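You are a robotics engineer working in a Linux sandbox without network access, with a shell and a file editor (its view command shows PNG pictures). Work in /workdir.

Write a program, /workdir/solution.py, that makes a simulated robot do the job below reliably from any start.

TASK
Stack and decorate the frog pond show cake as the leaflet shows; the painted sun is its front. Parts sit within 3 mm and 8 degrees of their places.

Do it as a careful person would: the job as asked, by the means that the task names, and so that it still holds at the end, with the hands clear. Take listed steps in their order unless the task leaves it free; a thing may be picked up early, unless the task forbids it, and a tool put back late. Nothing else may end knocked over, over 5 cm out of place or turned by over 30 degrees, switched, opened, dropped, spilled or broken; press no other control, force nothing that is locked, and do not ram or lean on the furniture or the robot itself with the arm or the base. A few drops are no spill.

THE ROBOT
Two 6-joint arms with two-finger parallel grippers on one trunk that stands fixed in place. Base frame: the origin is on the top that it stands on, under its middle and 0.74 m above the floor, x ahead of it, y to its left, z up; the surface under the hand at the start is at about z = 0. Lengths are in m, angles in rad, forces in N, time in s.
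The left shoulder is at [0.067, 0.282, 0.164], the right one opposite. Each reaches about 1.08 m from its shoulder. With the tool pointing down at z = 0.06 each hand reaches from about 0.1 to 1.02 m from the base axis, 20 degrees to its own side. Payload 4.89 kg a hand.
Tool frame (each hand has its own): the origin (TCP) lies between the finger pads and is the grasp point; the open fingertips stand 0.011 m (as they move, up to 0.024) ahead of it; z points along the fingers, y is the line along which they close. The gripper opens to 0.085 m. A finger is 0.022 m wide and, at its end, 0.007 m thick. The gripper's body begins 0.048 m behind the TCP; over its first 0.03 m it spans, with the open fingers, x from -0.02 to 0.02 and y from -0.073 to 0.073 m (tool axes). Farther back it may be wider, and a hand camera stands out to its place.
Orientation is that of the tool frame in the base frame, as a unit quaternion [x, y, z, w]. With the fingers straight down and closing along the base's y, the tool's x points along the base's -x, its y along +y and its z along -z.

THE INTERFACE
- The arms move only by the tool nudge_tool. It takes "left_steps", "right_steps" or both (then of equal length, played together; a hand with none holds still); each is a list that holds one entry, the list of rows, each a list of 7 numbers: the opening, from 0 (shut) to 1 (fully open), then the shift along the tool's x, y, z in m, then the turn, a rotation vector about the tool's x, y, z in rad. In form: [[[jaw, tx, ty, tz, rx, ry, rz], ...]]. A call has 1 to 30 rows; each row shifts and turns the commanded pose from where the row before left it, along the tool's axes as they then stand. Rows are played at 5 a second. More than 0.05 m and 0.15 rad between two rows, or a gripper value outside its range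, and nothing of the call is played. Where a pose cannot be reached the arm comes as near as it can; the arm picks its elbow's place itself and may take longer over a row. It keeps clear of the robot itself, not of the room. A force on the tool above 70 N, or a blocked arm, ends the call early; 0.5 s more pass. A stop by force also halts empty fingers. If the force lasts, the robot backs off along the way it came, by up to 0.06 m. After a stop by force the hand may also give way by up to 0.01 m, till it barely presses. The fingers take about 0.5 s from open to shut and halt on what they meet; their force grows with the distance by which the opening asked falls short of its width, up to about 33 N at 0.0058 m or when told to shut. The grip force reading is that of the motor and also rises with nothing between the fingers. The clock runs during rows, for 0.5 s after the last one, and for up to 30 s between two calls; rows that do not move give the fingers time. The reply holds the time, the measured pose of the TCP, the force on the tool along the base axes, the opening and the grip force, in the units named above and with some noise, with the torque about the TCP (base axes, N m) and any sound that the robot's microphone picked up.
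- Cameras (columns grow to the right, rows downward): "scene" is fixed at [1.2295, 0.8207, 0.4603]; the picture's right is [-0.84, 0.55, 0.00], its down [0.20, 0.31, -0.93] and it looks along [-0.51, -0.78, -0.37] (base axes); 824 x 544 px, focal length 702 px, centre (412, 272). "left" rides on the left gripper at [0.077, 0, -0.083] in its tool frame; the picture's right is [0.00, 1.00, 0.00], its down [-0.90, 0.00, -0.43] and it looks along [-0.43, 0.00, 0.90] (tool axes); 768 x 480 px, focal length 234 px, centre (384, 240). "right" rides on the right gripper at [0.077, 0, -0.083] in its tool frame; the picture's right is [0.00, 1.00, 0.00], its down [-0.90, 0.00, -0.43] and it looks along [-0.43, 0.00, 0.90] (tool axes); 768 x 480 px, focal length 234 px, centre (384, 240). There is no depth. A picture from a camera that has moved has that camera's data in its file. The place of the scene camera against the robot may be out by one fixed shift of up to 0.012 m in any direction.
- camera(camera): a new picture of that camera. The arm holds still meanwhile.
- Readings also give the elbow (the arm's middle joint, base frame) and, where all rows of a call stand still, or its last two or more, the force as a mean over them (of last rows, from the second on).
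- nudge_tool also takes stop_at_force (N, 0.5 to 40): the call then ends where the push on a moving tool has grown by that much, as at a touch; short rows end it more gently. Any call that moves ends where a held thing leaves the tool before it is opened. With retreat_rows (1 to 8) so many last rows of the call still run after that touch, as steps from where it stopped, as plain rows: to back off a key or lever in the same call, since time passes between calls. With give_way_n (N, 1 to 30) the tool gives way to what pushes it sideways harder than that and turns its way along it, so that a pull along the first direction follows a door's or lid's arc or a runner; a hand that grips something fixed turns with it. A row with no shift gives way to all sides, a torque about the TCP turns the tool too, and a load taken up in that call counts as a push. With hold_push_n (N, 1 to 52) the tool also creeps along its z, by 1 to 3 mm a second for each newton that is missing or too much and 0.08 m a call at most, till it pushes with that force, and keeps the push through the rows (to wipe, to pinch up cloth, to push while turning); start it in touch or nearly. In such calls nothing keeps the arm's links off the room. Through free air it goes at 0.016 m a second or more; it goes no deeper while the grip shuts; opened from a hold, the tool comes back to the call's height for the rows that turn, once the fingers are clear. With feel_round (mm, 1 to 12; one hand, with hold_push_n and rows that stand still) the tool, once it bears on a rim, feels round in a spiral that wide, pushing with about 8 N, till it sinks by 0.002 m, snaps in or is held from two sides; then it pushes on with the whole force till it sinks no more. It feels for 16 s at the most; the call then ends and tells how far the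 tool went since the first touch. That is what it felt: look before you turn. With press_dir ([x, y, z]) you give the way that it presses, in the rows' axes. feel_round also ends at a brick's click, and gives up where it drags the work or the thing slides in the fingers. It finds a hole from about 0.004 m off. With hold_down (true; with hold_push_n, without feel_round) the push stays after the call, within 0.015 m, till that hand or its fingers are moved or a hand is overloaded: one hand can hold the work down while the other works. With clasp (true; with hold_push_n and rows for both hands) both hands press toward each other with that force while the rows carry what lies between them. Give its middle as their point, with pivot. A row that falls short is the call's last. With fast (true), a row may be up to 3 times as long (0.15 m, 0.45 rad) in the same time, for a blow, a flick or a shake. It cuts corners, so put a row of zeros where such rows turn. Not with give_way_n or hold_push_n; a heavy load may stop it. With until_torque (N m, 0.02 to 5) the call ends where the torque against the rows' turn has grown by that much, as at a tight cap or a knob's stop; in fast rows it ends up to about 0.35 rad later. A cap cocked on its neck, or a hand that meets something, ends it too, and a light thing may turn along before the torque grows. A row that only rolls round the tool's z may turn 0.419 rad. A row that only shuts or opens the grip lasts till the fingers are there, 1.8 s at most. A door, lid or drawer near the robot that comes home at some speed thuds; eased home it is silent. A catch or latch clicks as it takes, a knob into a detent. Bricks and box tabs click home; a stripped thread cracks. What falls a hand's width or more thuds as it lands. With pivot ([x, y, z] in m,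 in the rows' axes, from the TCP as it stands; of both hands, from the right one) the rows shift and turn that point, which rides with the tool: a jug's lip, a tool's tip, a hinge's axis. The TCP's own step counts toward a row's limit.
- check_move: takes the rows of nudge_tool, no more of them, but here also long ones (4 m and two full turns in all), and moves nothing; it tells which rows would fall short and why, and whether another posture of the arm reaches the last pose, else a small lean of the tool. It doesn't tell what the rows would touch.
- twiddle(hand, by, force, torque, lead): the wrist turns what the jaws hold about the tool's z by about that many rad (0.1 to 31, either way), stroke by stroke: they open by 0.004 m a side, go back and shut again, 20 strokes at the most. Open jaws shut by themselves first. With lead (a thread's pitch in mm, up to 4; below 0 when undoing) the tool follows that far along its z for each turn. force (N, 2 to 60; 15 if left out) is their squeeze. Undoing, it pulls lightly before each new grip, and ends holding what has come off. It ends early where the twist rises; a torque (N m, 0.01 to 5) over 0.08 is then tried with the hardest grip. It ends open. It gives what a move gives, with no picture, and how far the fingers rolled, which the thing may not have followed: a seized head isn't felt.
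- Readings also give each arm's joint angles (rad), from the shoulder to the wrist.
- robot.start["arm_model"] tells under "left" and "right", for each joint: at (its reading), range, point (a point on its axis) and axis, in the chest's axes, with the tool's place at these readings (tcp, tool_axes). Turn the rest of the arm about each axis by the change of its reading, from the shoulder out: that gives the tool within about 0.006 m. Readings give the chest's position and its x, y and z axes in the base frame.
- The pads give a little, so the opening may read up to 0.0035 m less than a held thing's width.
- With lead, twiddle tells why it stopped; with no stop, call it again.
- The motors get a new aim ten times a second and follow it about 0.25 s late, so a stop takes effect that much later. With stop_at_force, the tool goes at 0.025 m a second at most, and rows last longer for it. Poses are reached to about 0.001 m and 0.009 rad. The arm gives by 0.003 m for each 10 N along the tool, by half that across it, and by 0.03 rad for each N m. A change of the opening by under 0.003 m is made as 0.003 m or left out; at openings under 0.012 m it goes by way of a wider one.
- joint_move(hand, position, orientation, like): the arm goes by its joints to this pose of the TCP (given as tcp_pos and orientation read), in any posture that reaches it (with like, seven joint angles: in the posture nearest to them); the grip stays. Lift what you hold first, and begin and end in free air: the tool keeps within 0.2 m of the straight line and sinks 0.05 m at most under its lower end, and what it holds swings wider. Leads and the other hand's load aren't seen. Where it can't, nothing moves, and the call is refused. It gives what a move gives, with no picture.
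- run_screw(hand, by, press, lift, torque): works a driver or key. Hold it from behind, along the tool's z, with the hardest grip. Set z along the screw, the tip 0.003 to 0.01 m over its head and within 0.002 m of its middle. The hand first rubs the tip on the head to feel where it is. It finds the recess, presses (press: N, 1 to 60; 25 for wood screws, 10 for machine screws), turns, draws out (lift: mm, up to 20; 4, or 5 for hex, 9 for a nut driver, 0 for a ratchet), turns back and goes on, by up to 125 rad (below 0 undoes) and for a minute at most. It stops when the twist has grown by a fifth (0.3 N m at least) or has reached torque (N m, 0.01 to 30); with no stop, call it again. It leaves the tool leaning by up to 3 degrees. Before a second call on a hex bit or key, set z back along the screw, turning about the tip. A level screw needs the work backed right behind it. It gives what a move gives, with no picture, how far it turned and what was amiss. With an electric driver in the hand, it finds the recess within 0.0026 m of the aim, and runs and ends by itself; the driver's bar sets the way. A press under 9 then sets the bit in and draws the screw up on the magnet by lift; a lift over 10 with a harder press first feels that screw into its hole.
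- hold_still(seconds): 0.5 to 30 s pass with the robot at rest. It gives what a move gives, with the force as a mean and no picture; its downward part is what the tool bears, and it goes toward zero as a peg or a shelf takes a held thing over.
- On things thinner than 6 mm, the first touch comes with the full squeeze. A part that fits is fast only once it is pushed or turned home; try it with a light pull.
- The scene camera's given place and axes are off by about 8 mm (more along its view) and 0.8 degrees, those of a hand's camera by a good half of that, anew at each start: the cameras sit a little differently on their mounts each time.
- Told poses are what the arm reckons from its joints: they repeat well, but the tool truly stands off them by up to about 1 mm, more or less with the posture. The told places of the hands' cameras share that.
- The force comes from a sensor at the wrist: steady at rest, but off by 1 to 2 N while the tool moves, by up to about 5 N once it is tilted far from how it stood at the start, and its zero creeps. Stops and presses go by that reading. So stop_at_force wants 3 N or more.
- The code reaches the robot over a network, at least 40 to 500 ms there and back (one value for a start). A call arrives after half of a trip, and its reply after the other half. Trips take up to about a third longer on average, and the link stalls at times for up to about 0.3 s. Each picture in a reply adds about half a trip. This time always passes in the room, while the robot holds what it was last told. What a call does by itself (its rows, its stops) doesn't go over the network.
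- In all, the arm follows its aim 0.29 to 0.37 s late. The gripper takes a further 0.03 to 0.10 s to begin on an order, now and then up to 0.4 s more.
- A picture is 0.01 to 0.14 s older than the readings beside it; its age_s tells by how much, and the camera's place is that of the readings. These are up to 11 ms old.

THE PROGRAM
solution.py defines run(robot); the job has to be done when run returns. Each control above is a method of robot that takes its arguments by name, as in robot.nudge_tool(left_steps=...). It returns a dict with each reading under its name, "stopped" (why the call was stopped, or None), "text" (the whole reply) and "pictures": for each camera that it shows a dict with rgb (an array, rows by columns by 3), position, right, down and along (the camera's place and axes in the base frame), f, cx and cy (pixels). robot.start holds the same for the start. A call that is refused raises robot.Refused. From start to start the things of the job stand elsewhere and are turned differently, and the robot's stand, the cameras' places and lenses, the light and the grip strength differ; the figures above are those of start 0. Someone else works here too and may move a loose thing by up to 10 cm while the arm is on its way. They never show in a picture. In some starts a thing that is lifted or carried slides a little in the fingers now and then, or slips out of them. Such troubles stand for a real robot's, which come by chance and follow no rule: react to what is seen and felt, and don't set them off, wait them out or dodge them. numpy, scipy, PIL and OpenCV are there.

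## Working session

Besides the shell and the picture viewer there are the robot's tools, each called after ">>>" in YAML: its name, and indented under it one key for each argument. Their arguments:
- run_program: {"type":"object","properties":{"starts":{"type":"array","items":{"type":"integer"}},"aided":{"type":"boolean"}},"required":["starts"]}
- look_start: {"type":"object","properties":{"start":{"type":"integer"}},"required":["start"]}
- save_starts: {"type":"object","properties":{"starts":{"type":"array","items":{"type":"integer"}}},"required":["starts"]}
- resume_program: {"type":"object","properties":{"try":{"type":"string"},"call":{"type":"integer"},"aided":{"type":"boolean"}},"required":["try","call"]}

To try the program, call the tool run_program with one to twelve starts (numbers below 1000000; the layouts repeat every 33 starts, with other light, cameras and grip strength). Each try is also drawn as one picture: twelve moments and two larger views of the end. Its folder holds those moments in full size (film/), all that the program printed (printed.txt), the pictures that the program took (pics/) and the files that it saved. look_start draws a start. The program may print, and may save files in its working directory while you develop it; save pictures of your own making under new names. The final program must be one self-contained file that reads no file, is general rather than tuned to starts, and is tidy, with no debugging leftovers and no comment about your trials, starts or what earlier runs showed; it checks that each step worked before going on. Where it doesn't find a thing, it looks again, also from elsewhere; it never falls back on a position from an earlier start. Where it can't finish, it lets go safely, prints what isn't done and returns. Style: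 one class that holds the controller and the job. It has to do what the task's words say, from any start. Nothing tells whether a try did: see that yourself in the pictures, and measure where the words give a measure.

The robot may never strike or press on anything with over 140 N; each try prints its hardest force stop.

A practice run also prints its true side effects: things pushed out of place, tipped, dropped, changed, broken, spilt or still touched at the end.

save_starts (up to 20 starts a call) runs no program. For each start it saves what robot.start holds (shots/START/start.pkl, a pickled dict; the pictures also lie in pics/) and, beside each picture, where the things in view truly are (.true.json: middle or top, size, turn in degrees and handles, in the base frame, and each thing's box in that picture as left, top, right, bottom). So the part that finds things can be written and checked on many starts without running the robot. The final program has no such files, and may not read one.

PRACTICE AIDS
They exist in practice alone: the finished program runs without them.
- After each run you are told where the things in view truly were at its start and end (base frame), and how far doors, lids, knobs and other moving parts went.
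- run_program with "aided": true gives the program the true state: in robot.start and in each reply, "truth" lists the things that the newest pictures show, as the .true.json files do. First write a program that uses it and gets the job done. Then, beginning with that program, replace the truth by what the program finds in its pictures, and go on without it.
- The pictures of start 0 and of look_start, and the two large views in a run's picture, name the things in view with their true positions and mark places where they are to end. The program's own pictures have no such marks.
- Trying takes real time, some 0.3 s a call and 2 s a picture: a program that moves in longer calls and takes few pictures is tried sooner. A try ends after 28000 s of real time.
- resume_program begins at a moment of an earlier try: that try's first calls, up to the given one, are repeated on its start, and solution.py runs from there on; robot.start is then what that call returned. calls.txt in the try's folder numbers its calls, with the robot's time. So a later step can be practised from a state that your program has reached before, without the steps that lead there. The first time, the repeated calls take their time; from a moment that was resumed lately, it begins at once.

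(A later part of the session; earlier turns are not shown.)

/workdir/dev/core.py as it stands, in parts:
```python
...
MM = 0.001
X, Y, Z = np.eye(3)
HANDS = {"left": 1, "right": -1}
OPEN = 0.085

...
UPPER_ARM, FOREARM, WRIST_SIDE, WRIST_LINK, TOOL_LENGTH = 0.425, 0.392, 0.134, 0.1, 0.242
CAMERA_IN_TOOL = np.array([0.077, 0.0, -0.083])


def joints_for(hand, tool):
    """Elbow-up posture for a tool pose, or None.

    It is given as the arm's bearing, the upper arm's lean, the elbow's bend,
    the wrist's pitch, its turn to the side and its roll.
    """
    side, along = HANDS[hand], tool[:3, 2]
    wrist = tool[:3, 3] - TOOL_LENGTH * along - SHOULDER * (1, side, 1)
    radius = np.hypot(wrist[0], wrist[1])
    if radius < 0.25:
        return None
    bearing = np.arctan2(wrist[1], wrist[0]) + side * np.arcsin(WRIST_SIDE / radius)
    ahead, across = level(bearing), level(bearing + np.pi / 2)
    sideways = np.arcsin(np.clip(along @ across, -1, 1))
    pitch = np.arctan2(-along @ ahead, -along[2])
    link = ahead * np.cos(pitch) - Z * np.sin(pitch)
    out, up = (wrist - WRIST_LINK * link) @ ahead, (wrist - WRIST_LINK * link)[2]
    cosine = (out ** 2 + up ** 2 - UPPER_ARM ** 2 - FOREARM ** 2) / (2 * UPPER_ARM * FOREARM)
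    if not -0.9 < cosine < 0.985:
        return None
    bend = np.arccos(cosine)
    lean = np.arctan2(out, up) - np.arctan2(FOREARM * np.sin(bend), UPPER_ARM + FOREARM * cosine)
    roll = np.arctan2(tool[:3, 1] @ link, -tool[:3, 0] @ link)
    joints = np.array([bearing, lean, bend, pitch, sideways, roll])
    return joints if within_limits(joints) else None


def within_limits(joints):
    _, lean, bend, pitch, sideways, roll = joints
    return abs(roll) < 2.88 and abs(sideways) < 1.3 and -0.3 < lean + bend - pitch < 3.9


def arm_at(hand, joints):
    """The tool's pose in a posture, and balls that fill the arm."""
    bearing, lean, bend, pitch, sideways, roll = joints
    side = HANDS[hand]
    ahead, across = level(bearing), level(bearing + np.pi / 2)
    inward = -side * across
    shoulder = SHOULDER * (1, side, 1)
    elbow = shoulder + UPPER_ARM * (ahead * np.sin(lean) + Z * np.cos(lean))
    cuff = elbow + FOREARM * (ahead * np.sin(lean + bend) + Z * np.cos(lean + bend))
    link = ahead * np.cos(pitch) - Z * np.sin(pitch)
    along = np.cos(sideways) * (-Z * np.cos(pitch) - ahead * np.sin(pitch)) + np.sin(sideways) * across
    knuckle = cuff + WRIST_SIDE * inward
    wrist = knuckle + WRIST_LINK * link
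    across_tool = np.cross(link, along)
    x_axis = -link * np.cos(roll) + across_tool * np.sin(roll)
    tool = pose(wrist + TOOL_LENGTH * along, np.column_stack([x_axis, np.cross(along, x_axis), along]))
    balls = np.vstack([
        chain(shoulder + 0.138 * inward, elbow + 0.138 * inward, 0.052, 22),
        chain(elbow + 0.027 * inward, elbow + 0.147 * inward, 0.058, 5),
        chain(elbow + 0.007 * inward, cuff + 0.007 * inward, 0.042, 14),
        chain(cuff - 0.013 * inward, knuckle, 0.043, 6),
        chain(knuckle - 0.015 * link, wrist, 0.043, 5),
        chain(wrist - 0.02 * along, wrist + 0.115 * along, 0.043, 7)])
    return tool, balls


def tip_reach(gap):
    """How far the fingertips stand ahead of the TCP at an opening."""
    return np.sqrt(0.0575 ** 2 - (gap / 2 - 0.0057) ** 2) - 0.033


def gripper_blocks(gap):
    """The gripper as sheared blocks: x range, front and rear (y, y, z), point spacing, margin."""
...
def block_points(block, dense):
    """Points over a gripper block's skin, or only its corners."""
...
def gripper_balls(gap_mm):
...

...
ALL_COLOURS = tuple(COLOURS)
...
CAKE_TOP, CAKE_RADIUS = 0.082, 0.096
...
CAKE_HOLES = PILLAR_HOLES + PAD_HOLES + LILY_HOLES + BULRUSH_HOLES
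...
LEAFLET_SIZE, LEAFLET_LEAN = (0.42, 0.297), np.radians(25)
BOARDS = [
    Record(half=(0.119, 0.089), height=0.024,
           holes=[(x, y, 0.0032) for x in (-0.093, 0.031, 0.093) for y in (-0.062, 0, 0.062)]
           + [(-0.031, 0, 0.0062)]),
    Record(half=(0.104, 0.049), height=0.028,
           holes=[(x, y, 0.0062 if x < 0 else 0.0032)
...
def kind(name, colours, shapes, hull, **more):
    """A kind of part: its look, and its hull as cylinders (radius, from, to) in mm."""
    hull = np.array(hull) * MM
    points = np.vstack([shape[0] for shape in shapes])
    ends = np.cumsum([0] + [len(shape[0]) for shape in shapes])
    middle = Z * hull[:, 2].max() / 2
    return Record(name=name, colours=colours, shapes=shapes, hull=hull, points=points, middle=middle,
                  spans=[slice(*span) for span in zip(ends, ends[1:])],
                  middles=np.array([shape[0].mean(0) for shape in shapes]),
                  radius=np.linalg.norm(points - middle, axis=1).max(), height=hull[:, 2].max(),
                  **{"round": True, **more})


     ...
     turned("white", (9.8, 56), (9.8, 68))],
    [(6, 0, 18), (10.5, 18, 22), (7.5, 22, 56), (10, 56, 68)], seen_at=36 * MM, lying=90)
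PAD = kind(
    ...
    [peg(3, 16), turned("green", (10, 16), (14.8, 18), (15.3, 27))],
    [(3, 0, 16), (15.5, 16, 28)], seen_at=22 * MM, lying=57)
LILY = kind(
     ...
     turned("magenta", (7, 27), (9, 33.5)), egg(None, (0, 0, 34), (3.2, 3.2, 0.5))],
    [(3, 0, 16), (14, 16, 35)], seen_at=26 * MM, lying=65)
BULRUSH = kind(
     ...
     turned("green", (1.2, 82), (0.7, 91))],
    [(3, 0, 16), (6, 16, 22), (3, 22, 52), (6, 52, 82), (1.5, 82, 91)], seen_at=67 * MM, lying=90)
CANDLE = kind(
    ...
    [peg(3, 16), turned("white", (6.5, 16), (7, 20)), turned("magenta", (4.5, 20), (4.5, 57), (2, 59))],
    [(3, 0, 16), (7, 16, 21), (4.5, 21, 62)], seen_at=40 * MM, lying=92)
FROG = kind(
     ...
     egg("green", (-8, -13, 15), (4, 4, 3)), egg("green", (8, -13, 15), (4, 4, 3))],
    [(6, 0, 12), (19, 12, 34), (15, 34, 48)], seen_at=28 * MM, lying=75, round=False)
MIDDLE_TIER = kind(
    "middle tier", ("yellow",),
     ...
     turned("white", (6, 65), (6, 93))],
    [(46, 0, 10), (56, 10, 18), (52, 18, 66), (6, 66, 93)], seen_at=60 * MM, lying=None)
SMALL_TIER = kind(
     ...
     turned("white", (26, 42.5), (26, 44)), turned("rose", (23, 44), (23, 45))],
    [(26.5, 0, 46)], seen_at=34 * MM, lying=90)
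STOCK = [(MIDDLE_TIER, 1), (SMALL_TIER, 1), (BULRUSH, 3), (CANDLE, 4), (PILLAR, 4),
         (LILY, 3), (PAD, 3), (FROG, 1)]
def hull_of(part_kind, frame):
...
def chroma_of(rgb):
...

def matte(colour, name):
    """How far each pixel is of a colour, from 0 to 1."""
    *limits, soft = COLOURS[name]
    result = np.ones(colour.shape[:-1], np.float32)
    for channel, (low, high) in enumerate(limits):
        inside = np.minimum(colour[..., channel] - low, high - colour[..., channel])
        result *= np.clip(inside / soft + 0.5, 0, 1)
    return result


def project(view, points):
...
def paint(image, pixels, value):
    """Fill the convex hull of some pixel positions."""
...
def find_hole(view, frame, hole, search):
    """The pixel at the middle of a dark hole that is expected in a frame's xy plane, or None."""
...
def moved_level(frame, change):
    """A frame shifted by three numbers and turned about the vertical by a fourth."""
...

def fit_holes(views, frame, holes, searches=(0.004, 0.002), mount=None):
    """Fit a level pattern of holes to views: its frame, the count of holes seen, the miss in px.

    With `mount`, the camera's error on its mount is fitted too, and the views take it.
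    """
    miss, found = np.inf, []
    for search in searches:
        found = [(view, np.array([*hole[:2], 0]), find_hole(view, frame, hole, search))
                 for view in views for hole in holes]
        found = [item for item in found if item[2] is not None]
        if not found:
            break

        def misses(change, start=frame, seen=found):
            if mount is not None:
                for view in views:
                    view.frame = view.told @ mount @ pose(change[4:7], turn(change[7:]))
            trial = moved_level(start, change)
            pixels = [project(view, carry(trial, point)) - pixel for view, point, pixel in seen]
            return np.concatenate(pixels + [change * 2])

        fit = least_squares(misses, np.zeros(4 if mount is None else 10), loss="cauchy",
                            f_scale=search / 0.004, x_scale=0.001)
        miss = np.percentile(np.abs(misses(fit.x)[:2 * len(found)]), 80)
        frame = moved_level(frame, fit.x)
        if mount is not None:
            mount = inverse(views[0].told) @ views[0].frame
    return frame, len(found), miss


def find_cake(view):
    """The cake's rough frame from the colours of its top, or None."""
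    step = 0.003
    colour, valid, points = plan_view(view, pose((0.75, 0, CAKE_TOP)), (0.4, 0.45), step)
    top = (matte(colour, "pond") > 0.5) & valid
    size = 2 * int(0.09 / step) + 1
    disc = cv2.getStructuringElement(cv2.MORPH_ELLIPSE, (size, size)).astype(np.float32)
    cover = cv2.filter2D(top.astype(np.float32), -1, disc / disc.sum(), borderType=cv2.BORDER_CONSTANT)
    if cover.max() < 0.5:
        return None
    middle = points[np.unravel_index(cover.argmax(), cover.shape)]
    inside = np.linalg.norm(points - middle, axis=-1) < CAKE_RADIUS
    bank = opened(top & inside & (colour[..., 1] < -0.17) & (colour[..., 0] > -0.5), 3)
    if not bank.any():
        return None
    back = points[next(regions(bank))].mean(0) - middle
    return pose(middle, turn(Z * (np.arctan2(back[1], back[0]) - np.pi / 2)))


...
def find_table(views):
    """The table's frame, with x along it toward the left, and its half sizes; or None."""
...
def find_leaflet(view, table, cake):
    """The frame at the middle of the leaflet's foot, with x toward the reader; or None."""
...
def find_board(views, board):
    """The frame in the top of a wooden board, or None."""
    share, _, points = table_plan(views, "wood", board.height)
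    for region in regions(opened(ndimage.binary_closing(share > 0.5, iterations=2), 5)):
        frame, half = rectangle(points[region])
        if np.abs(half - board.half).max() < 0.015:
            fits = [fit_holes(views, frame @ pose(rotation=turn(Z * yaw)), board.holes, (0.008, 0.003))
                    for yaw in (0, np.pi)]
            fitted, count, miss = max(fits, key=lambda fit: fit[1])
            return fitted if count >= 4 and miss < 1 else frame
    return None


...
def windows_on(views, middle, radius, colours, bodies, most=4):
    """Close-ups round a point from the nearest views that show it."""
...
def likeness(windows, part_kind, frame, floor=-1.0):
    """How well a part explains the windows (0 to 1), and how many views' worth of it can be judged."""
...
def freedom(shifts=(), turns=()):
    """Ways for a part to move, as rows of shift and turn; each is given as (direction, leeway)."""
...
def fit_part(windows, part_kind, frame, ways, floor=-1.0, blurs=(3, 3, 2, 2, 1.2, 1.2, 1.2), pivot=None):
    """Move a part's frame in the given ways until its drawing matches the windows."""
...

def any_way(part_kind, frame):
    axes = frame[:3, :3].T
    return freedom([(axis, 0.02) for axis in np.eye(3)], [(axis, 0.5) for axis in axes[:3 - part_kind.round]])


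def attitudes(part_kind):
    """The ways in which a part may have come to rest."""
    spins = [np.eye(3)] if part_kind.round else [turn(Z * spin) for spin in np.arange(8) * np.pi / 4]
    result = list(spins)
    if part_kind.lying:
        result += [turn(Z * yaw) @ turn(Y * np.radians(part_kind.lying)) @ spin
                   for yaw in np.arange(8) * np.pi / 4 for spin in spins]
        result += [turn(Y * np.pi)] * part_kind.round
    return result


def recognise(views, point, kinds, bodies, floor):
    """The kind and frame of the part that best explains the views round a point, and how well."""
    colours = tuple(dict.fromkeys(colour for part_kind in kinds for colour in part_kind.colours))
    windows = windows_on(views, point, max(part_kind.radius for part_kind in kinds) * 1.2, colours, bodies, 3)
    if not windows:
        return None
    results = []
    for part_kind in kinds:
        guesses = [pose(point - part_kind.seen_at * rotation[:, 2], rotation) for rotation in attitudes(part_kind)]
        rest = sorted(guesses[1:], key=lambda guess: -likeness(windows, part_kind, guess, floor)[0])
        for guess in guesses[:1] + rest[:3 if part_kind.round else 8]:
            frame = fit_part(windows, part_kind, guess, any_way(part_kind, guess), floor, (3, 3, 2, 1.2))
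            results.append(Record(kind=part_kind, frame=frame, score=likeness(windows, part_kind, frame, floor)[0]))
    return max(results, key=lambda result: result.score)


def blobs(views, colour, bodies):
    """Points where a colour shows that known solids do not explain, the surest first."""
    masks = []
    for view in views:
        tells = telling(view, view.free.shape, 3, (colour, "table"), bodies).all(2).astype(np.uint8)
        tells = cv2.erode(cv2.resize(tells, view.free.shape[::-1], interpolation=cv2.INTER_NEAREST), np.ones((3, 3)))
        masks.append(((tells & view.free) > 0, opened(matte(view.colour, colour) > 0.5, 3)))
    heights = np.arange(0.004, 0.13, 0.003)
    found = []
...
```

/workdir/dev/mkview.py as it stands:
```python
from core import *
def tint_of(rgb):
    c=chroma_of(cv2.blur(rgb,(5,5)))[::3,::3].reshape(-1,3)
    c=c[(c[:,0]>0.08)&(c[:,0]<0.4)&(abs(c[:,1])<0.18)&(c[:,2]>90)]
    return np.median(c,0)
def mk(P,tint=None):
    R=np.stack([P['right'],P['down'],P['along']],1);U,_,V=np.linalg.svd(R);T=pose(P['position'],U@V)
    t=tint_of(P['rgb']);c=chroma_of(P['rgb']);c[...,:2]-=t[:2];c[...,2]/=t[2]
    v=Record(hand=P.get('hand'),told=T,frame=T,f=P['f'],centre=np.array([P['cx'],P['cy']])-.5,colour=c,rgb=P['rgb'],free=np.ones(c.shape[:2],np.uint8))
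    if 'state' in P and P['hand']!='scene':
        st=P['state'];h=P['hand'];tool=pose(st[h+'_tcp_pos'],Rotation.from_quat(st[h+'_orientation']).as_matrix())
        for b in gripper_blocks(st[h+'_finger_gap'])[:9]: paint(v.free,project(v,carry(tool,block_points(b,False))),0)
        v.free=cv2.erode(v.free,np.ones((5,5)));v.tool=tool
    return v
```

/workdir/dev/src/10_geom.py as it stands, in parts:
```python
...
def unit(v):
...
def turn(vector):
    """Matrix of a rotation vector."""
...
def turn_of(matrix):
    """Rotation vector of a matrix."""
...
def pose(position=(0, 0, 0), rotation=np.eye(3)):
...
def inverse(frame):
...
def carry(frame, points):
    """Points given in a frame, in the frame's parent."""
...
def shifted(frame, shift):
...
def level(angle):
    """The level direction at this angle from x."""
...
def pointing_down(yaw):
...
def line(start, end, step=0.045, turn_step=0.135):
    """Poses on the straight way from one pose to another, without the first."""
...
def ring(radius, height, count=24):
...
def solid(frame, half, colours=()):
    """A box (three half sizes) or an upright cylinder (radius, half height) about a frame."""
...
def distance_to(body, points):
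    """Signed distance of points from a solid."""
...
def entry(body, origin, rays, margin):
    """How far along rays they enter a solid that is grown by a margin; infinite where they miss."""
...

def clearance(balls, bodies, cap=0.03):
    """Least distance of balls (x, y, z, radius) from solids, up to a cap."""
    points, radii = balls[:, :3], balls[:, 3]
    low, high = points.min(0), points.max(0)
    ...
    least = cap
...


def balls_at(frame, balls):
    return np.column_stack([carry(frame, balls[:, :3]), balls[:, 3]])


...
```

View /workdir/v/a.png

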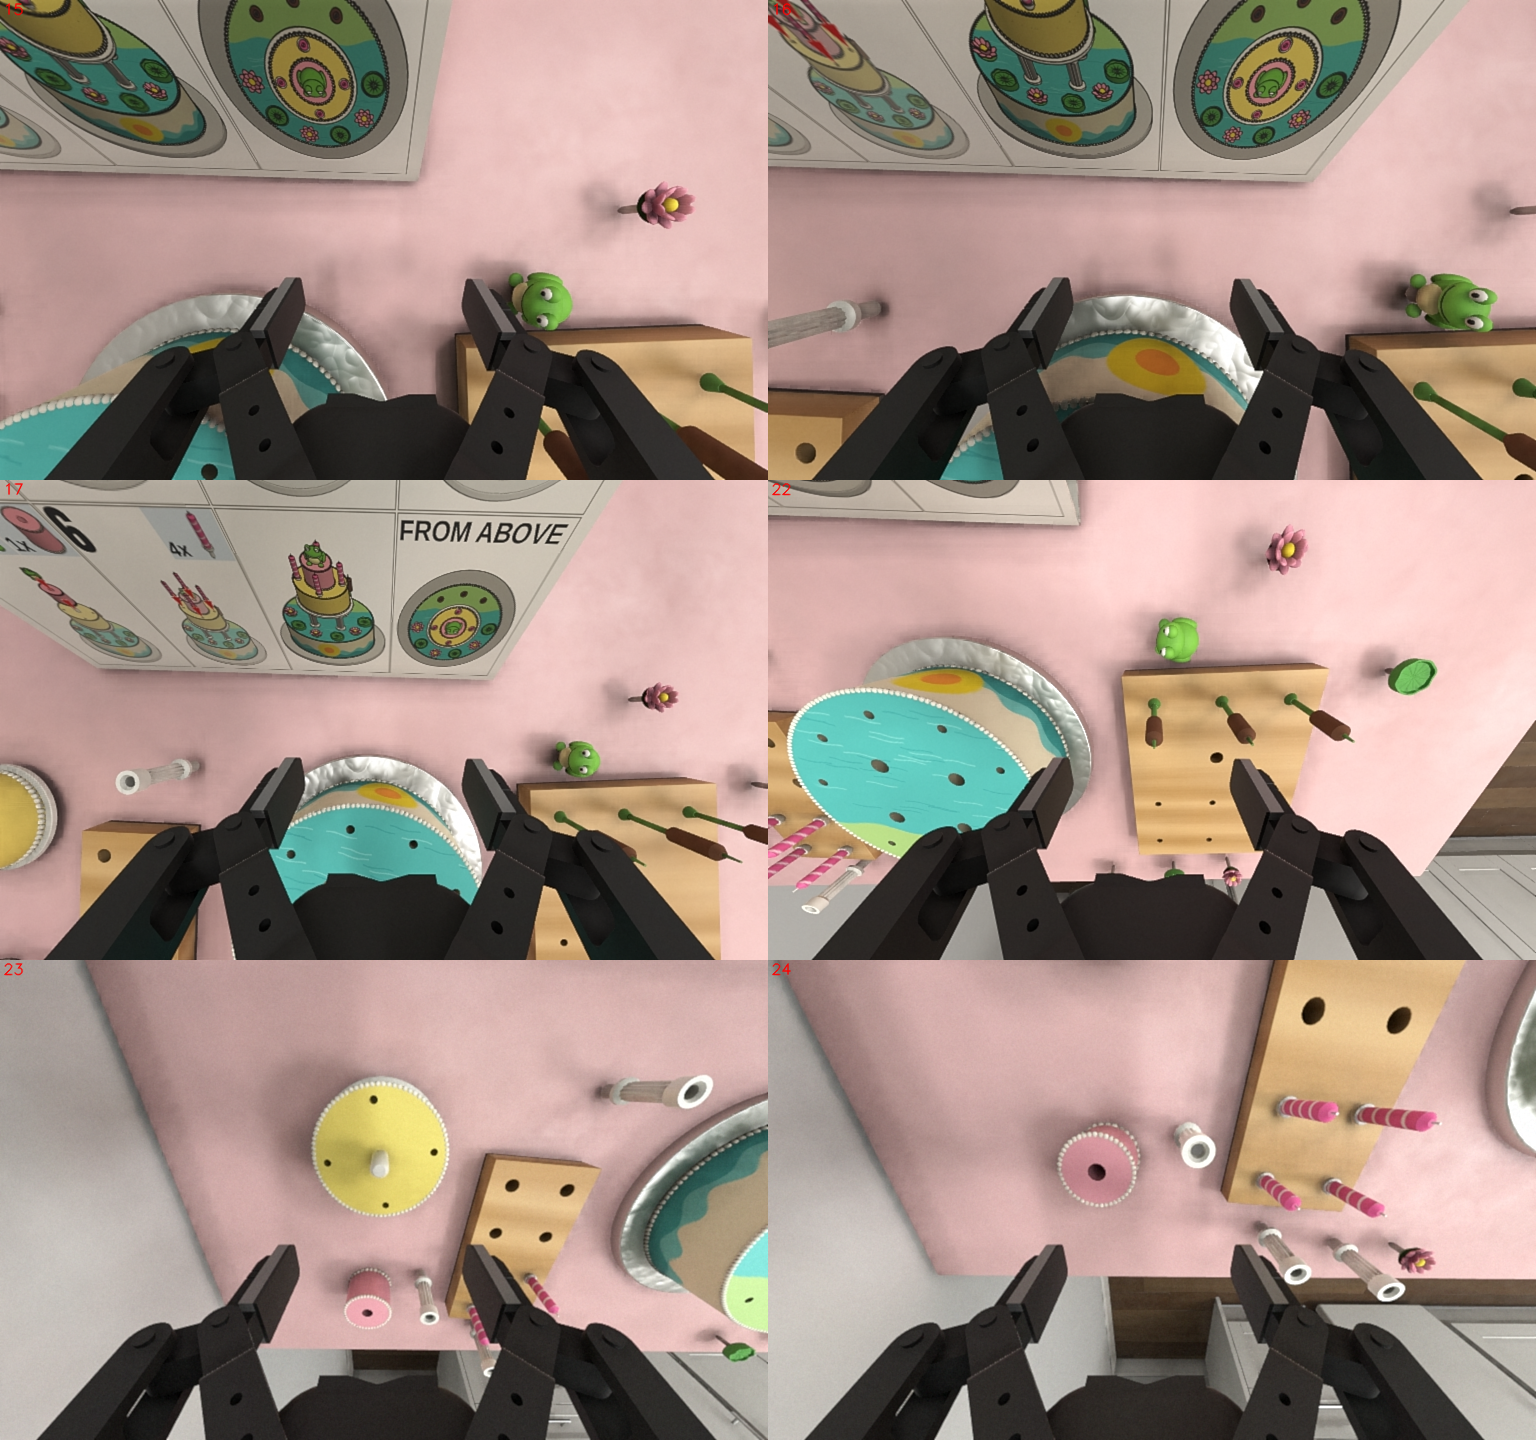

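```bash
cd /workdir/dev; python - <<'E'
s=open('src/10_geom.py').read()
old=s[s.index('def clearance('):s.index('def balls_at(')]
new='''def clearances(balls, bodies, cap):
    """Distances of balls (x, y, z, radius) from those solids that are nearer than a cap, and the cap."""
    points, radii = balls[:, :3], balls[:, 3]
    middles = np.array([body.frame[:3, 3] for body in bodies])
    apart = np.linalg.norm(middles - np.clip(middles, points.min(0), points.max(0)), axis=1)
    limit = cap + radii.max()
    return np.minimum([cap] + [(distance_to(body, points) - radii).min()
                               for body, distance in zip(bodies, apart) if distance < body.reach + limit], cap)


'''
s=s.replace(old,new);open('src/10_geom.py','w').write(s)

s=open('src/40_vision.py').read()
old=s[s.index('def fit_holes('):s.index('def find_cake(')]
new='''def spot_holes(views, frame, holes, search):
    """The holes of a pattern that views show, each as (view, point in the pattern, pixel)."""
    found = [(view, np.array([*hole[:2], 0]), find_hole(view, frame, hole, search))
             for view in views for hole in holes]
    return [item for item in found if item[2] is not None]


def hole_misses(found, frame):
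    return np.concatenate([project(view, carry(frame, point)) - pixel for view, point, pixel in found])


def fit_holes(views, frame, holes, searches=(0.004, 0.002), leeway=(0.05, 0.05, 0.02, 0.5)):
    """Fit a level pattern of holes to views: its frame and the holes that agree with it."""
    start, found = frame, []
    for search in searches:
        found = spot_holes(views, frame, holes, search)
        if not found:
            return start, []
        fit = least_squares(
            lambda amounts: np.append(hole_misses(found, moved_level(start, amounts * leeway)), 0.2 * amounts),
            np.zeros(4), loss="soft_l1", f_scale=0.5)
        frame = moved_level(start, fit.x * leeway)
    return frame, [item for item in found if np.linalg.norm(hole_misses([item], frame)) < 1.5]


def fit_mount(found, frame):
    """A camera's error on its mount and a pattern's frame, from holes seen in several views."""
    def misses(change):
        for view, _, _ in found:
            view.frame = view.told @ pose(change[4:7], turn(change[7:]))
        return np.append(hole_misses(found, moved_level(frame, change)), 10 * change[4:])

    change = least_squares(misses, np.zeros(10), loss="soft_l1", f_scale=0.2, x_scale=0.001).x
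    return pose(change[4:7], turn(change[7:])), moved_level(frame, change), np.median(np.abs(misses(change)))


'''
s=s.replace(old,new)
s=s.replace('''            fitted, count, miss = max(fits, key=lambda fit: fit[1])
            return fitted if count >= 4 and miss < 1 else frame''','''            fitted, found = max(fits, key=lambda fit: len(fit[1]))
            return fitted if len(found) >= 4 else frame''')
s=s.replace('''def matte(colour, name):''','''def tint_of(rgb):
    """The colour of the pink table in a picture."""
    colour = chroma_of(cv2.blur(rgb, (5, 5))[::3, ::3]).reshape(-1, 3)
    pink = (np.abs(colour[:, 0] - 0.24) < 0.16) & (np.abs(colour[:, 1]) < 0.18) & (colour[:, 2] > 90)
    return np.median(colour[pink], 0) if pink.sum() > 300 else np.array([0.2, 0.0, 170.0])


def view_of(picture):
    """A picture with its camera, and its colours taken against the table's."""
    left, _, right = np.linalg.svd(np.column_stack([picture[axis] for axis in ("right", "down", "along")]))
    frame = pose(picture["position"], left @ right)
    tint, colour = tint_of(picture["rgb"]), chroma_of(picture["rgb"])
    colour[..., :2] -= tint[:2]
    colour[..., 2] /= tint[2]
    return Record(told=frame, frame=frame, f=picture["f"], centre=np.array([picture["cx"], picture["cy"]]) - 0.5,
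                  colour=colour, free=np.ones(colour.shape[:2], np.uint8))


def matte(colour, name):''')
open('src/40_vision.py','w').write(s)

s=open('src/30_models.py').read()
s=s.replace('''    middle = Z * hull[:, 2].max() / 2
''','''    middle = Z * hull[:, 2].max() / 2
    skin = np.vstack([ring(radius, height, 8 + int(radius / MM)) for radius, low, high in hull
                      for height in np.linspace(low, high, 2 + int((high - low) / 0.008))])
''').replace('''                  spans=[''','''                  balls=np.column_stack([skin, np.zeros(len(skin))]),
                  spans=[''')
s=s.replace('seen_at=36 * MM, lying=90)','seen_at=36 * MM, lying=90,\n    width=19.6 * MM, grip_at=62 * MM, depth=10 * MM, peg=18 * MM)')
s=s.replace('seen_at=22 * MM, lying=57)','seen_at=22 * MM, lying=57,\n    width=30.6 * MM, grip_at=23 * MM, depth=4.5 * MM, peg=16 * MM)')
s=s.replace('seen_at=26 * MM, lying=65)','seen_at=26 * MM, lying=65,\n    width=26 * MM, grip_at=25 * MM, depth=6 * MM, peg=16 * MM)')
s=s.replace('seen_at=67 * MM, lying=90)','seen_at=67 * MM, lying=90,\n    width=12 * MM, grip_at=68 * MM, depth=12 * MM, peg=16 * MM)')
s=s.replace('seen_at=40 * MM, lying=92)','seen_at=40 * MM, lying=92,\n    width=9 * MM, grip_at=46 * MM, depth=10 * MM, peg=16 * MM)')
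s=s.replace('seen_at=28 * MM, lying=75, round=False)','seen_at=28 * MM, lying=75,\n    width=32 * MM, grip_at=26 * MM, depth=8 * MM, peg=12 * MM, round=False)')
s=s.replace('seen_at=60 * MM, lying=None)','seen_at=60 * MM, lying=None,\n    width=12 * MM, grip_at=80 * MM, depth=11 * MM, peg=10 * MM)')
s=s.replace('seen_at=34 * MM, lying=90)','seen_at=34 * MM, lying=90,\n    width=50 * MM, grip_at=30 * MM, depth=10 * MM, peg=28 * MM)')
open('src/30_models.py','w').write(s)
E
cat > src/60_motion.py <<'E'
# ---------------------------------------------------------------- the controller

class Setback(Exception):
    """A step did not work out."""


class CakeBuilder:
    """Drives both arms through the leaflet's steps."""

    def __init__(self, robot):
        self.robot = robot
        self.reading = robot.start
        self.opening = {hand: OPEN for hand in HANDS}
        self.mount = {hand: np.eye(4) for hand in HANDS}
        self.offset = {hand: np.zeros(3) for hand in HANDS}
        self.held = {hand: None for hand in HANDS}
        self.cake = self.table = self.leaflet = None
        self.boards, self.parts = [], []

    # ------------------------------------------------------------ readings

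    def tool(self, hand):
        return pose(self.reading[hand + "_tcp_pos"] + self.offset[hand],
                    Rotation.from_quat(self.reading[hand + "_orientation"]).as_matrix())

    def gap(self, hand):
        return self.reading[hand + "_finger_gap"]

    def force(self, hand):
        return np.array(self.reading.get(hand + "_mean force", self.reading[hand + "_force"]))

    def look(self, hand):
        """A new view from a hand's camera, with the gripper masked out."""
        view = view_of(self.robot.camera(camera=hand)["pictures"][hand])
        view.told = shifted(view.told, self.offset[hand])
        view.frame = view.told @ self.mount[hand]
        for block in gripper_blocks(self.gap(hand))[:9]:
            paint(view.free, project(view, carry(self.tool(hand), block_points(block, False))), 0)
        view.free = cv2.erode(view.free, np.ones((5, 5)))
        return view

    # ------------------------------------------------------------ the model of the table

    def fixtures(self):
        """The solids that are not parts."""
        bodies = []
        if self.table:
            length, width = self.table.half
            bodies += [solid(self.table.frame @ pose(-0.05 * Z), (length - 0.004, width - 0.004, 0.05)),
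                       solid(self.table.frame @ pose((-length - 0.1, 0, 0.5)), (0.1, 1.2, 1.0), ALL_COLOURS)]
        if self.leaflet is not None:
            width, height = np.divide(LEAFLET_SIZE, 2)
            sheet = self.leaflet @ pose(rotation=turn(-Y * LEAFLET_LEAN)) @ pose((-0.004, 0, height))
            bodies += [solid(sheet, (0.005, width + 0.002, height + 0.002), ALL_COLOURS),
                       solid(self.leaflet @ pose((-0.12, 0, 0.06)), (0.06, width, 0.06), ALL_COLOURS)]
        if self.cake:
            frame = self.cake.frame
            bodies += [
                solid(frame @ pose(Z * (0.005 - CAKE_TOP)), (0.121, 0.005), ("white",)),
                solid(frame @ pose(-Z * (CAKE_TOP + 0.001) / 2), (CAKE_RADIUS + 0.002, (CAKE_TOP - 0.001) / 2), ALL_COLOURS),
                solid(frame @ pose(-Z * 0.0026), (CAKE_RADIUS - 0.008, 0.002)),
                solid(frame @ pose((0, 0.068, -0.0024)), (0.06, 0.026, 0.002), ("green", "yellow"))]
        for board in self.boards:
            height = board.frame[2, 3]
            bodies += [solid(board.frame @ pose(-Z * (height + MM) / 2), (*board.half, (height - MM) / 2), ("brown", "yellow")),
                       solid(board.frame @ pose(-Z * MM), (*np.subtract(board.half, 0.004), MM), ("yellow",))]
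        return bodies

    def bodies(self, *without):
        """All solids but those of the parts named and of the parts in hand."""
        left_out = [id(part) for part in (*without, *self.held.values())]
        return self.fixtures() + [body for part in self.parts if id(part) not in left_out
                                  for body in hull_of(part.kind, part.frame)]

    def ground(self, point):
        """The height of the table, board, drum or cake under a point."""
        drops = [entry(body, np.append(point[:2], 0.12), -Z[None], 0)[0] for body in self.fixtures()]
        return max(0.0, 0.12 - min(drops))

    def hand_balls(self, opening, part_kind=None, in_hand=None):
        balls = gripper_balls(round(opening / MM))
        return np.vstack([balls, balls_at(in_hand, part_kind.balls)]) if part_kind else balls

    def present_balls(self, hand):
        """The gripper as it is, with what it holds, in the tool's frame."""
        part = self.held[hand]
        return self.hand_balls(self.gap(hand), *((part.kind, part.in_hand) if part else ()))

    def crowding(self, hand, tools, balls, bodies, least=1.5 * MM):
        """A cost for how near the hand and arm come to solids in some poses; infinite if too near."""
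        cost = 0.0
        for tool in tools:
            joints = joints_for(hand, tool)
            if joints is None:
                return np.inf
            near_hand = clearances(balls_at(tool, balls), bodies, least + 0.010)
            if near_hand.min() < least:
                return np.inf
            near_arm = clearances(arm_at(hand, joints)[1], bodies, 0.05)
            if near_arm.min() < ARM_CLEARANCE:
                return np.inf
            cost = max(cost, ((1 - near_hand / (least + 0.010)) ** 2).sum() + ((1 - near_arm / 0.05) ** 2).sum()
                       + strain(joints))
        return cost

    # ------------------------------------------------------------ moving

    def play(self, hand, poses, still=2, **options):
        """Move the tool through poses, then stand for some rows; returns why it stopped, if it did."""
        poses = list(poses)
        while True:
            here, rows = self.tool(hand), []
            while poses and len(rows) < 30 - still:
                steps = line(here, poses[0])
                change, here = inverse(here) @ steps[0], steps[0]
                rows.append([*change[:3, 3], *turn_of(change[:3, :3])])
                if len(steps) == 1:
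                    poses.pop(0)
            rows += [[0] * 6] * (0 if poses else still)
            jaw = min(self.opening[hand] / OPEN, 1)
            self.reading = self.robot.nudge_tool(
                **{hand + "_steps": [[[float(value) for value in (jaw, *row)] for row in rows]]}, **options)
            if self.reading["stopped"] or not poses:
                return self.reading["stopped"]

    def move(self, hand, poses, **options):
        """Like play, where nothing is to be touched."""
        stopped = self.play(hand, poses, **options)
        if stopped:
            raise Setback(f"the {hand} hand was stopped: {stopped}")

    def settle(self, hand, goal):
        """Go straight to a pose near by, and take out what is left of the error."""
        for _ in range(3):
            error = inverse(self.tool(hand)) @ goal
            if np.linalg.norm(error[:3, 3]) < 0.2 * MM and np.linalg.norm(turn_of(error[:3, :3])) < 0.005:
                break
            self.move(hand, line(self.tool(hand), goal, 0.02))

    def set_opening(self, hand, opening):
        self.opening[hand] = opening
        self.move(hand, [], still=4)

    def route(self, hand, goal):
        """The lowest clear way to a pose, as a list of poses; None if there is none."""
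        start, end = joints_for(hand, self.tool(hand), slack=True), joints_for(hand, goal)
        if start is None or end is None:
            return None
        other = OTHER[hand]
        other_joints = joints_for(other, self.tool(other), slack=True)
        bodies = self.bodies() + arm_solids(other, other_joints)
        balls = self.present_balls(hand)

        def room(joints):
            tool, arm = arm_at(hand, joints)
            return tool, np.array([clearances(balls_at(tool, balls), bodies, 0.03).min(),
                                   clearances(arm, bodies, 0.03).min()])

        ends = [room(start), room(end)]
        short = np.linalg.norm((ends[0][0] - ends[1][0])[:2, 3]) < 0.1
        for wanted in (0.028, ARM_CLEARANCE):
            for height in (0.0, 0.1, 0.16, 0.21, 0.26, 0.32, 0.38, 0.45)[2 * (not short):]:
                way = []
                for joints in joint_path([start, raised(hand, start, height), raised(hand, end, height), end]):
                    tool, free = room(joints)
                    needed = np.min([np.full(2, wanted)] + [
                        had + 0.15 * np.linalg.norm((tool - at)[:3, 3]) for at, had in ends], axis=0)
                    if (free < needed - MM).any() or not within_limits(joints, slack=True):
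                        break
                    way.append(tool)
                else:
                    return thinned(ends[0][0], way[:-1] + [goal])
        return None

    def travel(self, hand, goal):
        """Go to a pose by a clear way, with the other arm out of it."""
        other = OTHER[hand]
        if np.linalg.norm((self.tool(other) - self.parking(other))[:3, 3]) > 0.03:
            self.follow(other, self.parking(other))
        self.follow(hand, goal)

    def follow(self, hand, goal):
        way = self.route(hand, goal)
        if way is None:
            raise Setback(f"the {hand} hand has no clear way")
        self.move(hand, way)
        if np.linalg.norm((self.tool(hand) - goal)[:3, 3]) > 0.01:
            raise Setback(f"the {hand} hand fell short")

    @staticmethod
    def parking(hand):
        return pose((0.4, 0.42, 0.42) if hand == "left" else (0.37, -0.28, 0.42), pointing_down(0))

    def vantage(self, hand, point, yaws=(0, 0.5, -0.5), tilt=np.zeros(3), distance=0.2):
        """A clear pose from which a hand's camera sees a point, or None."""
        balls, bodies = self.present_balls(hand), self.bodies()
        bearing = np.arctan2(point[1] - HANDS[hand] * 0.28, point[0])
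        for extra in (0, 0.04, 0.08, 0.14):
            for forward in (0, 0.25, 0.5):
                for yaw in yaws:
                    rotation = turn(tilt - forward * level(bearing + np.pi / 2)) @ pointing_down(bearing + yaw)
                    tool = pose(point - rotation @ (CAMERA_IN_TOOL + (distance + extra) * BEST_SIGHT), rotation)
                    if tool[2, 3] > 0.125 and self.crowding(hand, [tool], balls, bodies, 0.02) < 1.2:
                        return tool
        return None

    def look_at(self, hand, point, **options):
        """A list with a view of a point; empty if the hand can not get one."""
        tool = self.vantage(hand, np.asarray(point, float), **options)
        if tool is None:
            return []
        self.travel(hand, tool)
        return [self.look(hand)]

E
python - <<'E'
s=open('/workdir/dev/src/20_robot.py').read()
s=s.replace('def joints_for(hand, tool):','def joints_for(hand, tool, slack=False):')
s=s.replace('if radius < 0.25:','if radius < (0.15 if slack else 0.25):')
s=s.replace('''    if not -0.9 < cosine < 0.985:
        return None
    bend = np.arccos(cosine)''','''    if not slack and not -0.9 < cosine < 0.985:
        return None
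    bend = np.arccos(np.clip(cosine, -1, 1))''')
s=s.replace('return joints if within_limits(joints) else None','return joints if slack or within_limits(joints) else None')
old=s[s.index('def within_limits'):s.index('def arm_at')]
new='''def within_limits(joints, slack=False):
    _, lean, bend, pitch, sideways, roll = joints
    more = 0.04 * slack
    return abs(roll) < 2.85 + more and abs(sideways) < 1.2 + more and -0.3 - more < lean + bend - pitch < 3.9 + more


def strain(joints):
    """A cost for postures that are stretched, leaning or twisted."""
    _, _, bend, pitch, sideways, roll = joints
    return 0.3 * (pitch ** 2 + sideways ** 2) + 0.02 * roll ** 2 + 2 * max(0.7 - bend, 0) ** 2


'''
s=s.replace(old,new)
s=s.replace('''def tip_reach(''','''def arm_solids(hand, joints):
    """Coarse solids round an arm and its gripper."""
    tool, balls = arm_at(hand, joints)
    return [solid(pose(ball[:3]), (ball[3], ball[3]), ALL_COLOURS) for ball in balls[::3]] + [
        solid(tool @ pose((0.018, 0, -0.05)), (0.078, 0.075, 0.075), ALL_COLOURS)]


def raised(hand, joints, height):
    """A posture leant back at the shoulder till the tool is about that high."""
    _, lean, bend, *_ = joints
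    lever = UPPER_ARM * np.sin(lean) + FOREARM * np.sin(lean + bend)
    return joints - np.eye(6)[1] * np.clip((height - arm_at(hand, joints)[0][2, 3]) / max(lever, 0.25), 0, 0.7)


def joint_path(postures):
    """Closely spaced postures along straight stretches between some."""
    for start, end in zip(postures, postures[1:]):
        count = int(np.ceil(np.linalg.norm((end - start) * (0.8, 0.8, 0.5, 0.3, 0.3, 0.2)) / 0.013))
        yield from np.linspace(start, end, count + 1)[1:]


def thinned(start, poses):
    """Those of closely spaced poses that make full rows."""
    kept = [start]
    for this, following in zip(poses, poses[1:]):
        if len(line(kept[-1], following)) > 1:
            kept.append(this)
    return kept[1:] + poses[-1:]


def tip_reach(''')
s=s.replace('''CAMERA_IN_TOOL = np.array([0.077, 0.0, -0.083])
''','''CAMERA_IN_TOOL = np.array([0.077, 0.0, -0.083])
BEST_SIGHT = np.array([-0.26, 0.0, 0.966])
ARM_CLEARANCE = 0.012
''')
open('/workdir/dev/src/20_robot.py','w').write(s)
s=open('/workdir/dev/src/00_head.py').read()
s=s.replace('OPEN = 0.085','OTHER = {"left": "right", "right": "left"}\nOPEN = 0.085\n')
open('/workdir/dev/src/00_head.py','w').write(s)
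E
cat > src/70_survey.py <<'E'
    # ------------------------------------------------------------ getting to know the table

    def rough_cake(self):
        """The cake's frame from the scene camera, or else from hands raised over the table."""
        frame = find_cake(view_of(self.robot.camera(camera="scene")["pictures"]["scene"]))
        for hand in HANDS:
            if frame is None:
                frame = find_cake(self.look(hand))
        if frame is None:
            raise Setback("the cake is not to be seen")
        return frame

    def overview(self, hand, shift):
        """A view of the whole table from above the leaflet."""
        position = self.cake.frame[:3, 3] * (1, 0, 0) + (-0.17, HANDS[hand] * 0.15, 0.41) + shift
        self.travel(hand, pose(np.maximum(position, (0.4, -1, 0)), pointing_down(0)))
        return self.look(hand)

    def cake_in(self, view):
        """The cake's frame in one view, and the holes that show."""
        frame = find_cake(view)
        return fit_holes([view], frame, CAKE_HOLES, (0.009, 0.003)) if frame is not None else (None, [])

    def find_surroundings(self, hand, views):
        """Place the table, the wall at its right end, and the leaflet."""
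        frame, found = self.cake_in(views[-1])
        table = find_table(views)
        if len(found) < 4 or table is None:
            return False
        self.cake.frame, self.table = frame, Record(frame=table[0], half=table[1])
        leaflets = [find_leaflet(view, self.table, frame) for view in views]
        self.leaflet = next((leaflet for leaflet in leaflets if leaflet is not None), self.leaflet)
        return self.leaflet is not None

    def calibrate(self, hand, views):
        """Find a camera's error on its mount from the cake's holes; returns all views used."""
        middle = self.cake.frame[:3, 3]
        for yaw, tilt in ((0, -0.3 * Y), (1.4, 0.2 * X), (0, 0 * X), (-1.4, -0.2 * X), (0.7, -0.2 * Y), (-0.7, -0.2 * Y)):
            views = views + self.look_at(hand, middle, yaws=(yaw,), tilt=tilt, distance=0.17)
            found = [item for view in views for item in self.cake_in(view)[1]]
            if yaw < 0 and len(found) >= 40:
                mount, frame, miss = fit_mount(found, self.cake.frame)
                if miss < 0.25:
                    break
        else:
            raise Setback(f"the {hand} camera could not be calibrated")
        first = not any(offset.any() for offset in self.offset.values())
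        self.offset[hand] = (Z * (CAKE_TOP - frame[2, 3]) if first else middle - frame[:3, 3])
        self.mount[hand], self.cake.frame = mount, shifted(frame, self.offset[hand])
        for view in views:
            view.told = shifted(view.told, self.offset[hand])
            view.frame = view.told @ mount
        return views

    def lookouts(self, hand):
        """Points of the table for a hand to look at, with the hand's turn for each."""
        side = HANDS[hand]
        spots = [(-0.14, 0.3, 0), (0.14, 0.3, 0), (0.2, 0.1, 1.2), (-0.17, 0.1, 1.2), (0.2, 0.36, -1.2),
                 (0, 0.42, 1.2), (-0.25, 0.38, 0.8), (0, 0.18, -1.2)]
        return [(self.cake.frame[:3, 3] * (1, 0, 0) + (x, side * y, 0.02),
                 (side * yaw, side * yaw + 0.6, side * yaw - 0.6, -side * yaw)) for x, y, yaw in spots]

    def survey(self):
        """Calibrate both cameras and find everything on the table."""
        for hand in HANDS:
            tool = self.tool(hand)
            self.move(hand, [shifted(tool, Z * (0.42 - tool[2, 3]))], still=0)
        self.cake = Record(frame=self.rough_cake())
        views = []
        for hand in HANDS:
            overviews = []
            for shift in ((0, 0, 0), (-0.06, -0.08 * HANDS[hand], 0.03), (0.06, 0.08 * HANDS[hand], 0.03)):
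                overviews.append(self.overview(hand, shift))
                if self.table is not None and self.leaflet is not None or self.find_surroundings(hand, overviews):
                    break
            else:
                raise Setback("the table or the leaflet is not to be seen")
            views += self.calibrate(hand, overviews)
            self.find_surroundings(hand, [view for view in views if view.frame[2, 3] > 0.45])
            for point, yaws in self.lookouts(hand)[:3]:
                views += self.look_at(hand, point, yaws=yaws, distance=0.27)
        for pattern in BOARDS:
            frame = find_board(views, pattern)
            if frame is None:
                raise Setback("a board is not to be seen")
            self.boards.append(Record(frame=frame, half=pattern.half, holes=pattern.holes))
        self.search(views, first=3)

    def missing(self):
        return [part_kind for part_kind, count in STOCK
                if sum(part.kind is part_kind for part in self.parts) < count]

    def search(self, views, first=0):
        """Look over the table till every part is known, or there is nowhere left to look from."""
        self.discover(views)
        for hand in HANDS:
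            for point, yaws in self.lookouts(hand)[first:]:
                if self.missing() and not self.held[hand]:
                    views = views + self.look_at(hand, point, yaws=yaws, distance=0.27)
                    self.discover(views)

    def discover(self, views):
        """Add the missing parts that these views show."""
        for colour in dict.fromkeys(part_kind.colours[0] for part_kind in self.missing()):
            tried = []
            for point in blobs(views, colour, self.bodies()):
                kinds = [part_kind for part_kind in self.missing() if part_kind.colours[0] == colour]
                bodies = self.bodies()
                if (not kinds or any(np.linalg.norm(point - other) < 0.01 for other in tried)
                        or min(distance_to(body, point) for body in bodies) < 2 * MM):
                    continue
                tried.append(point)
                part = recognise(views, point, kinds, bodies, self.ground)
                if part and part.score > part.kind.likeness:
                    part.placed = False
                    self.parts.append(part)

E
python - <<'E'
s=open('/workdir/dev/src/50_parts.py').read()
old=s[s.index('def any_way('):s.index('def attitudes(')]
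new='''def any_way(part_kind, frame, shift=0.02, rise=0.02, tilt=0.5):
    first, second, axis = frame[:3, :3].T
    turns = [(Z, 0.5), (unit(np.cross(axis, Z)), tilt)] if abs(axis[2]) < 0.9 else [(first, tilt), (second, tilt)]
    return freedom([(X, shift), (Y, shift), (Z, rise)], turns + [(axis, 0.5)] * (not part_kind.round))


def lowest(part_kind, frame):
    return carry(frame, part_kind.points)[:, 2].min()


'''
s=s.replace(old,new)
old=s[s.index('def recognise('):s.index('def blobs(')]
new='''def recognise(views, point, kinds, bodies, ground):
    """The kind and frame of the part that best explains the views round a point, and how well."""
    colours = tuple(dict.fromkeys(colour for part_kind in kinds for colour in part_kind.colours))
    windows = windows_on(views, point, max(part_kind.radius for part_kind in kinds) * 1.2, colours, bodies, 3)
    if not windows:
        return None
    floor, ray = ground(point), unit(point - windows[0].frame[:3, 3])
    results = []
    for part_kind in kinds:
        def resting(rotation, depth=0.0):
            frame = pose(point - part_kind.seen_at * rotation[:, 2], rotation)
            return shifted(frame, ray * (floor - depth - lowest(part_kind, frame)) / min(ray[2], -0.4))

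        guesses = [resting(rotation) for rotation in attitudes(part_kind)]
        guesses += [resting(guess[:3, :3], part_kind.peg) for guess in guesses if floor > 0.02 and guess[2, 2] > 0.99]
        guesses.sort(key=lambda guess: -likeness(windows, part_kind, guess, floor)[0] - 0.3 * (guess[2, 2] > 0.99))
        for guess in guesses[:5 if part_kind.round else 14]:
            ways = any_way(part_kind, guess, rise=0.002, tilt=0.1)
            frame = fit_part(windows, part_kind, guess, ways, floor, (3, 3, 2, 1.2))
            score, judged = likeness(windows, part_kind, frame, floor)
            score *= min(judged / 0.6, 1)
            results.append(Record(kind=part_kind, frame=frame, score=score + 0.02 * (frame[2, 2] > 0.98)))
    return max(results, key=lambda result: result.score)


'''
s=s.replace(old,new);open('/workdir/dev/src/50_parts.py','w').write(s)
s=open('/workdir/dev/src/30_models.py').read()
s=s.replace('**{"round": True, **more}','**{"round": True, "likeness": 0.5, **more}');open('/workdir/dev/src/30_models.py','w').write(s)
E
cat > hooks.py <<'E'


# ---- practice hooks
import pickle, time, traceback
np.set_printoptions(precision=4, suppress=True, linewidth=200)
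KINDS = {k.name: k for k, _ in STOCK}
LOG = []
def note(*a):
    with open('notes.txt', 'a') as f: print(*a, file=f)
def snapshot(b):
    ps = [{**vars(p), 'kind': p.kind.name} for p in b.parts]
    for p in ps:
        p.pop('site', None)
    return pickle.loads(pickle.dumps(dict(parts=ps, held={h: next((i for i, p in enumerate(b.parts) if p is b.held[h]), None) for h in HANDS},
        reading={k: v for k, v in b.reading.items() if k not in ('pictures', 'text', 'arm_model')},
        **{k: getattr(b, k) for k in ('opening', 'mount', 'offset', 'cake', 'table', 'leaflet', 'boards')})))
class Spy:
    def __init__(s, r): s.r = r; s.n = 0; s.start = r.start; s.Refused = r.Refused
    def __getattr__(s, k):
        def f(**kw):
            o = getattr(s.r, k)(**kw); s.n += 1
            if k == 'camera':
                P = dict(o['pictures'][kw['camera']]); P.pop('rgb')
                LOG.append(dict(n=s.n, hand=kw['camera'], pic=P, by=[f.name for f in traceback.extract_stack()[-5:-1]], state=snapshot(s.b)))
            elif o.get('stopped'): note('  call', s.n, 'STOP', o['stopped'])
            return o
        return f
def run(robot):
    spy = Spy(robot); b = spy.b = CakeBuilder(spy)
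    t = time.process_time()
    try:
        main(b)
    except Exception:
        note(traceback.format_exc()); print(traceback.format_exc()[-300:])
    finally:
        LOG.append(dict(n=spy.n, hand=None, state=snapshot(b))); pickle.dump(LOG, open('log.pkl', 'wb'))
        note('cpu', round(time.process_time() - t), 'sim', b.reading['time'], 'calls', spy.n, 'pics', len(LOG))
E
cat > m1.py <<'E'
def main(b):
    b.survey()
    print(len(b.parts), [k.name for k in b.missing()])
E
cat > mk.sh <<'E'
cd /workdir/dev; cat src/*.py > core.py; cat core.py hooks.py $1 > ../solution.py; python -c "import py_compile;py_compile.compile('../solution.py',doraise=True)"
E
sh mk.sh m1.py
```

```text
(no output)
```

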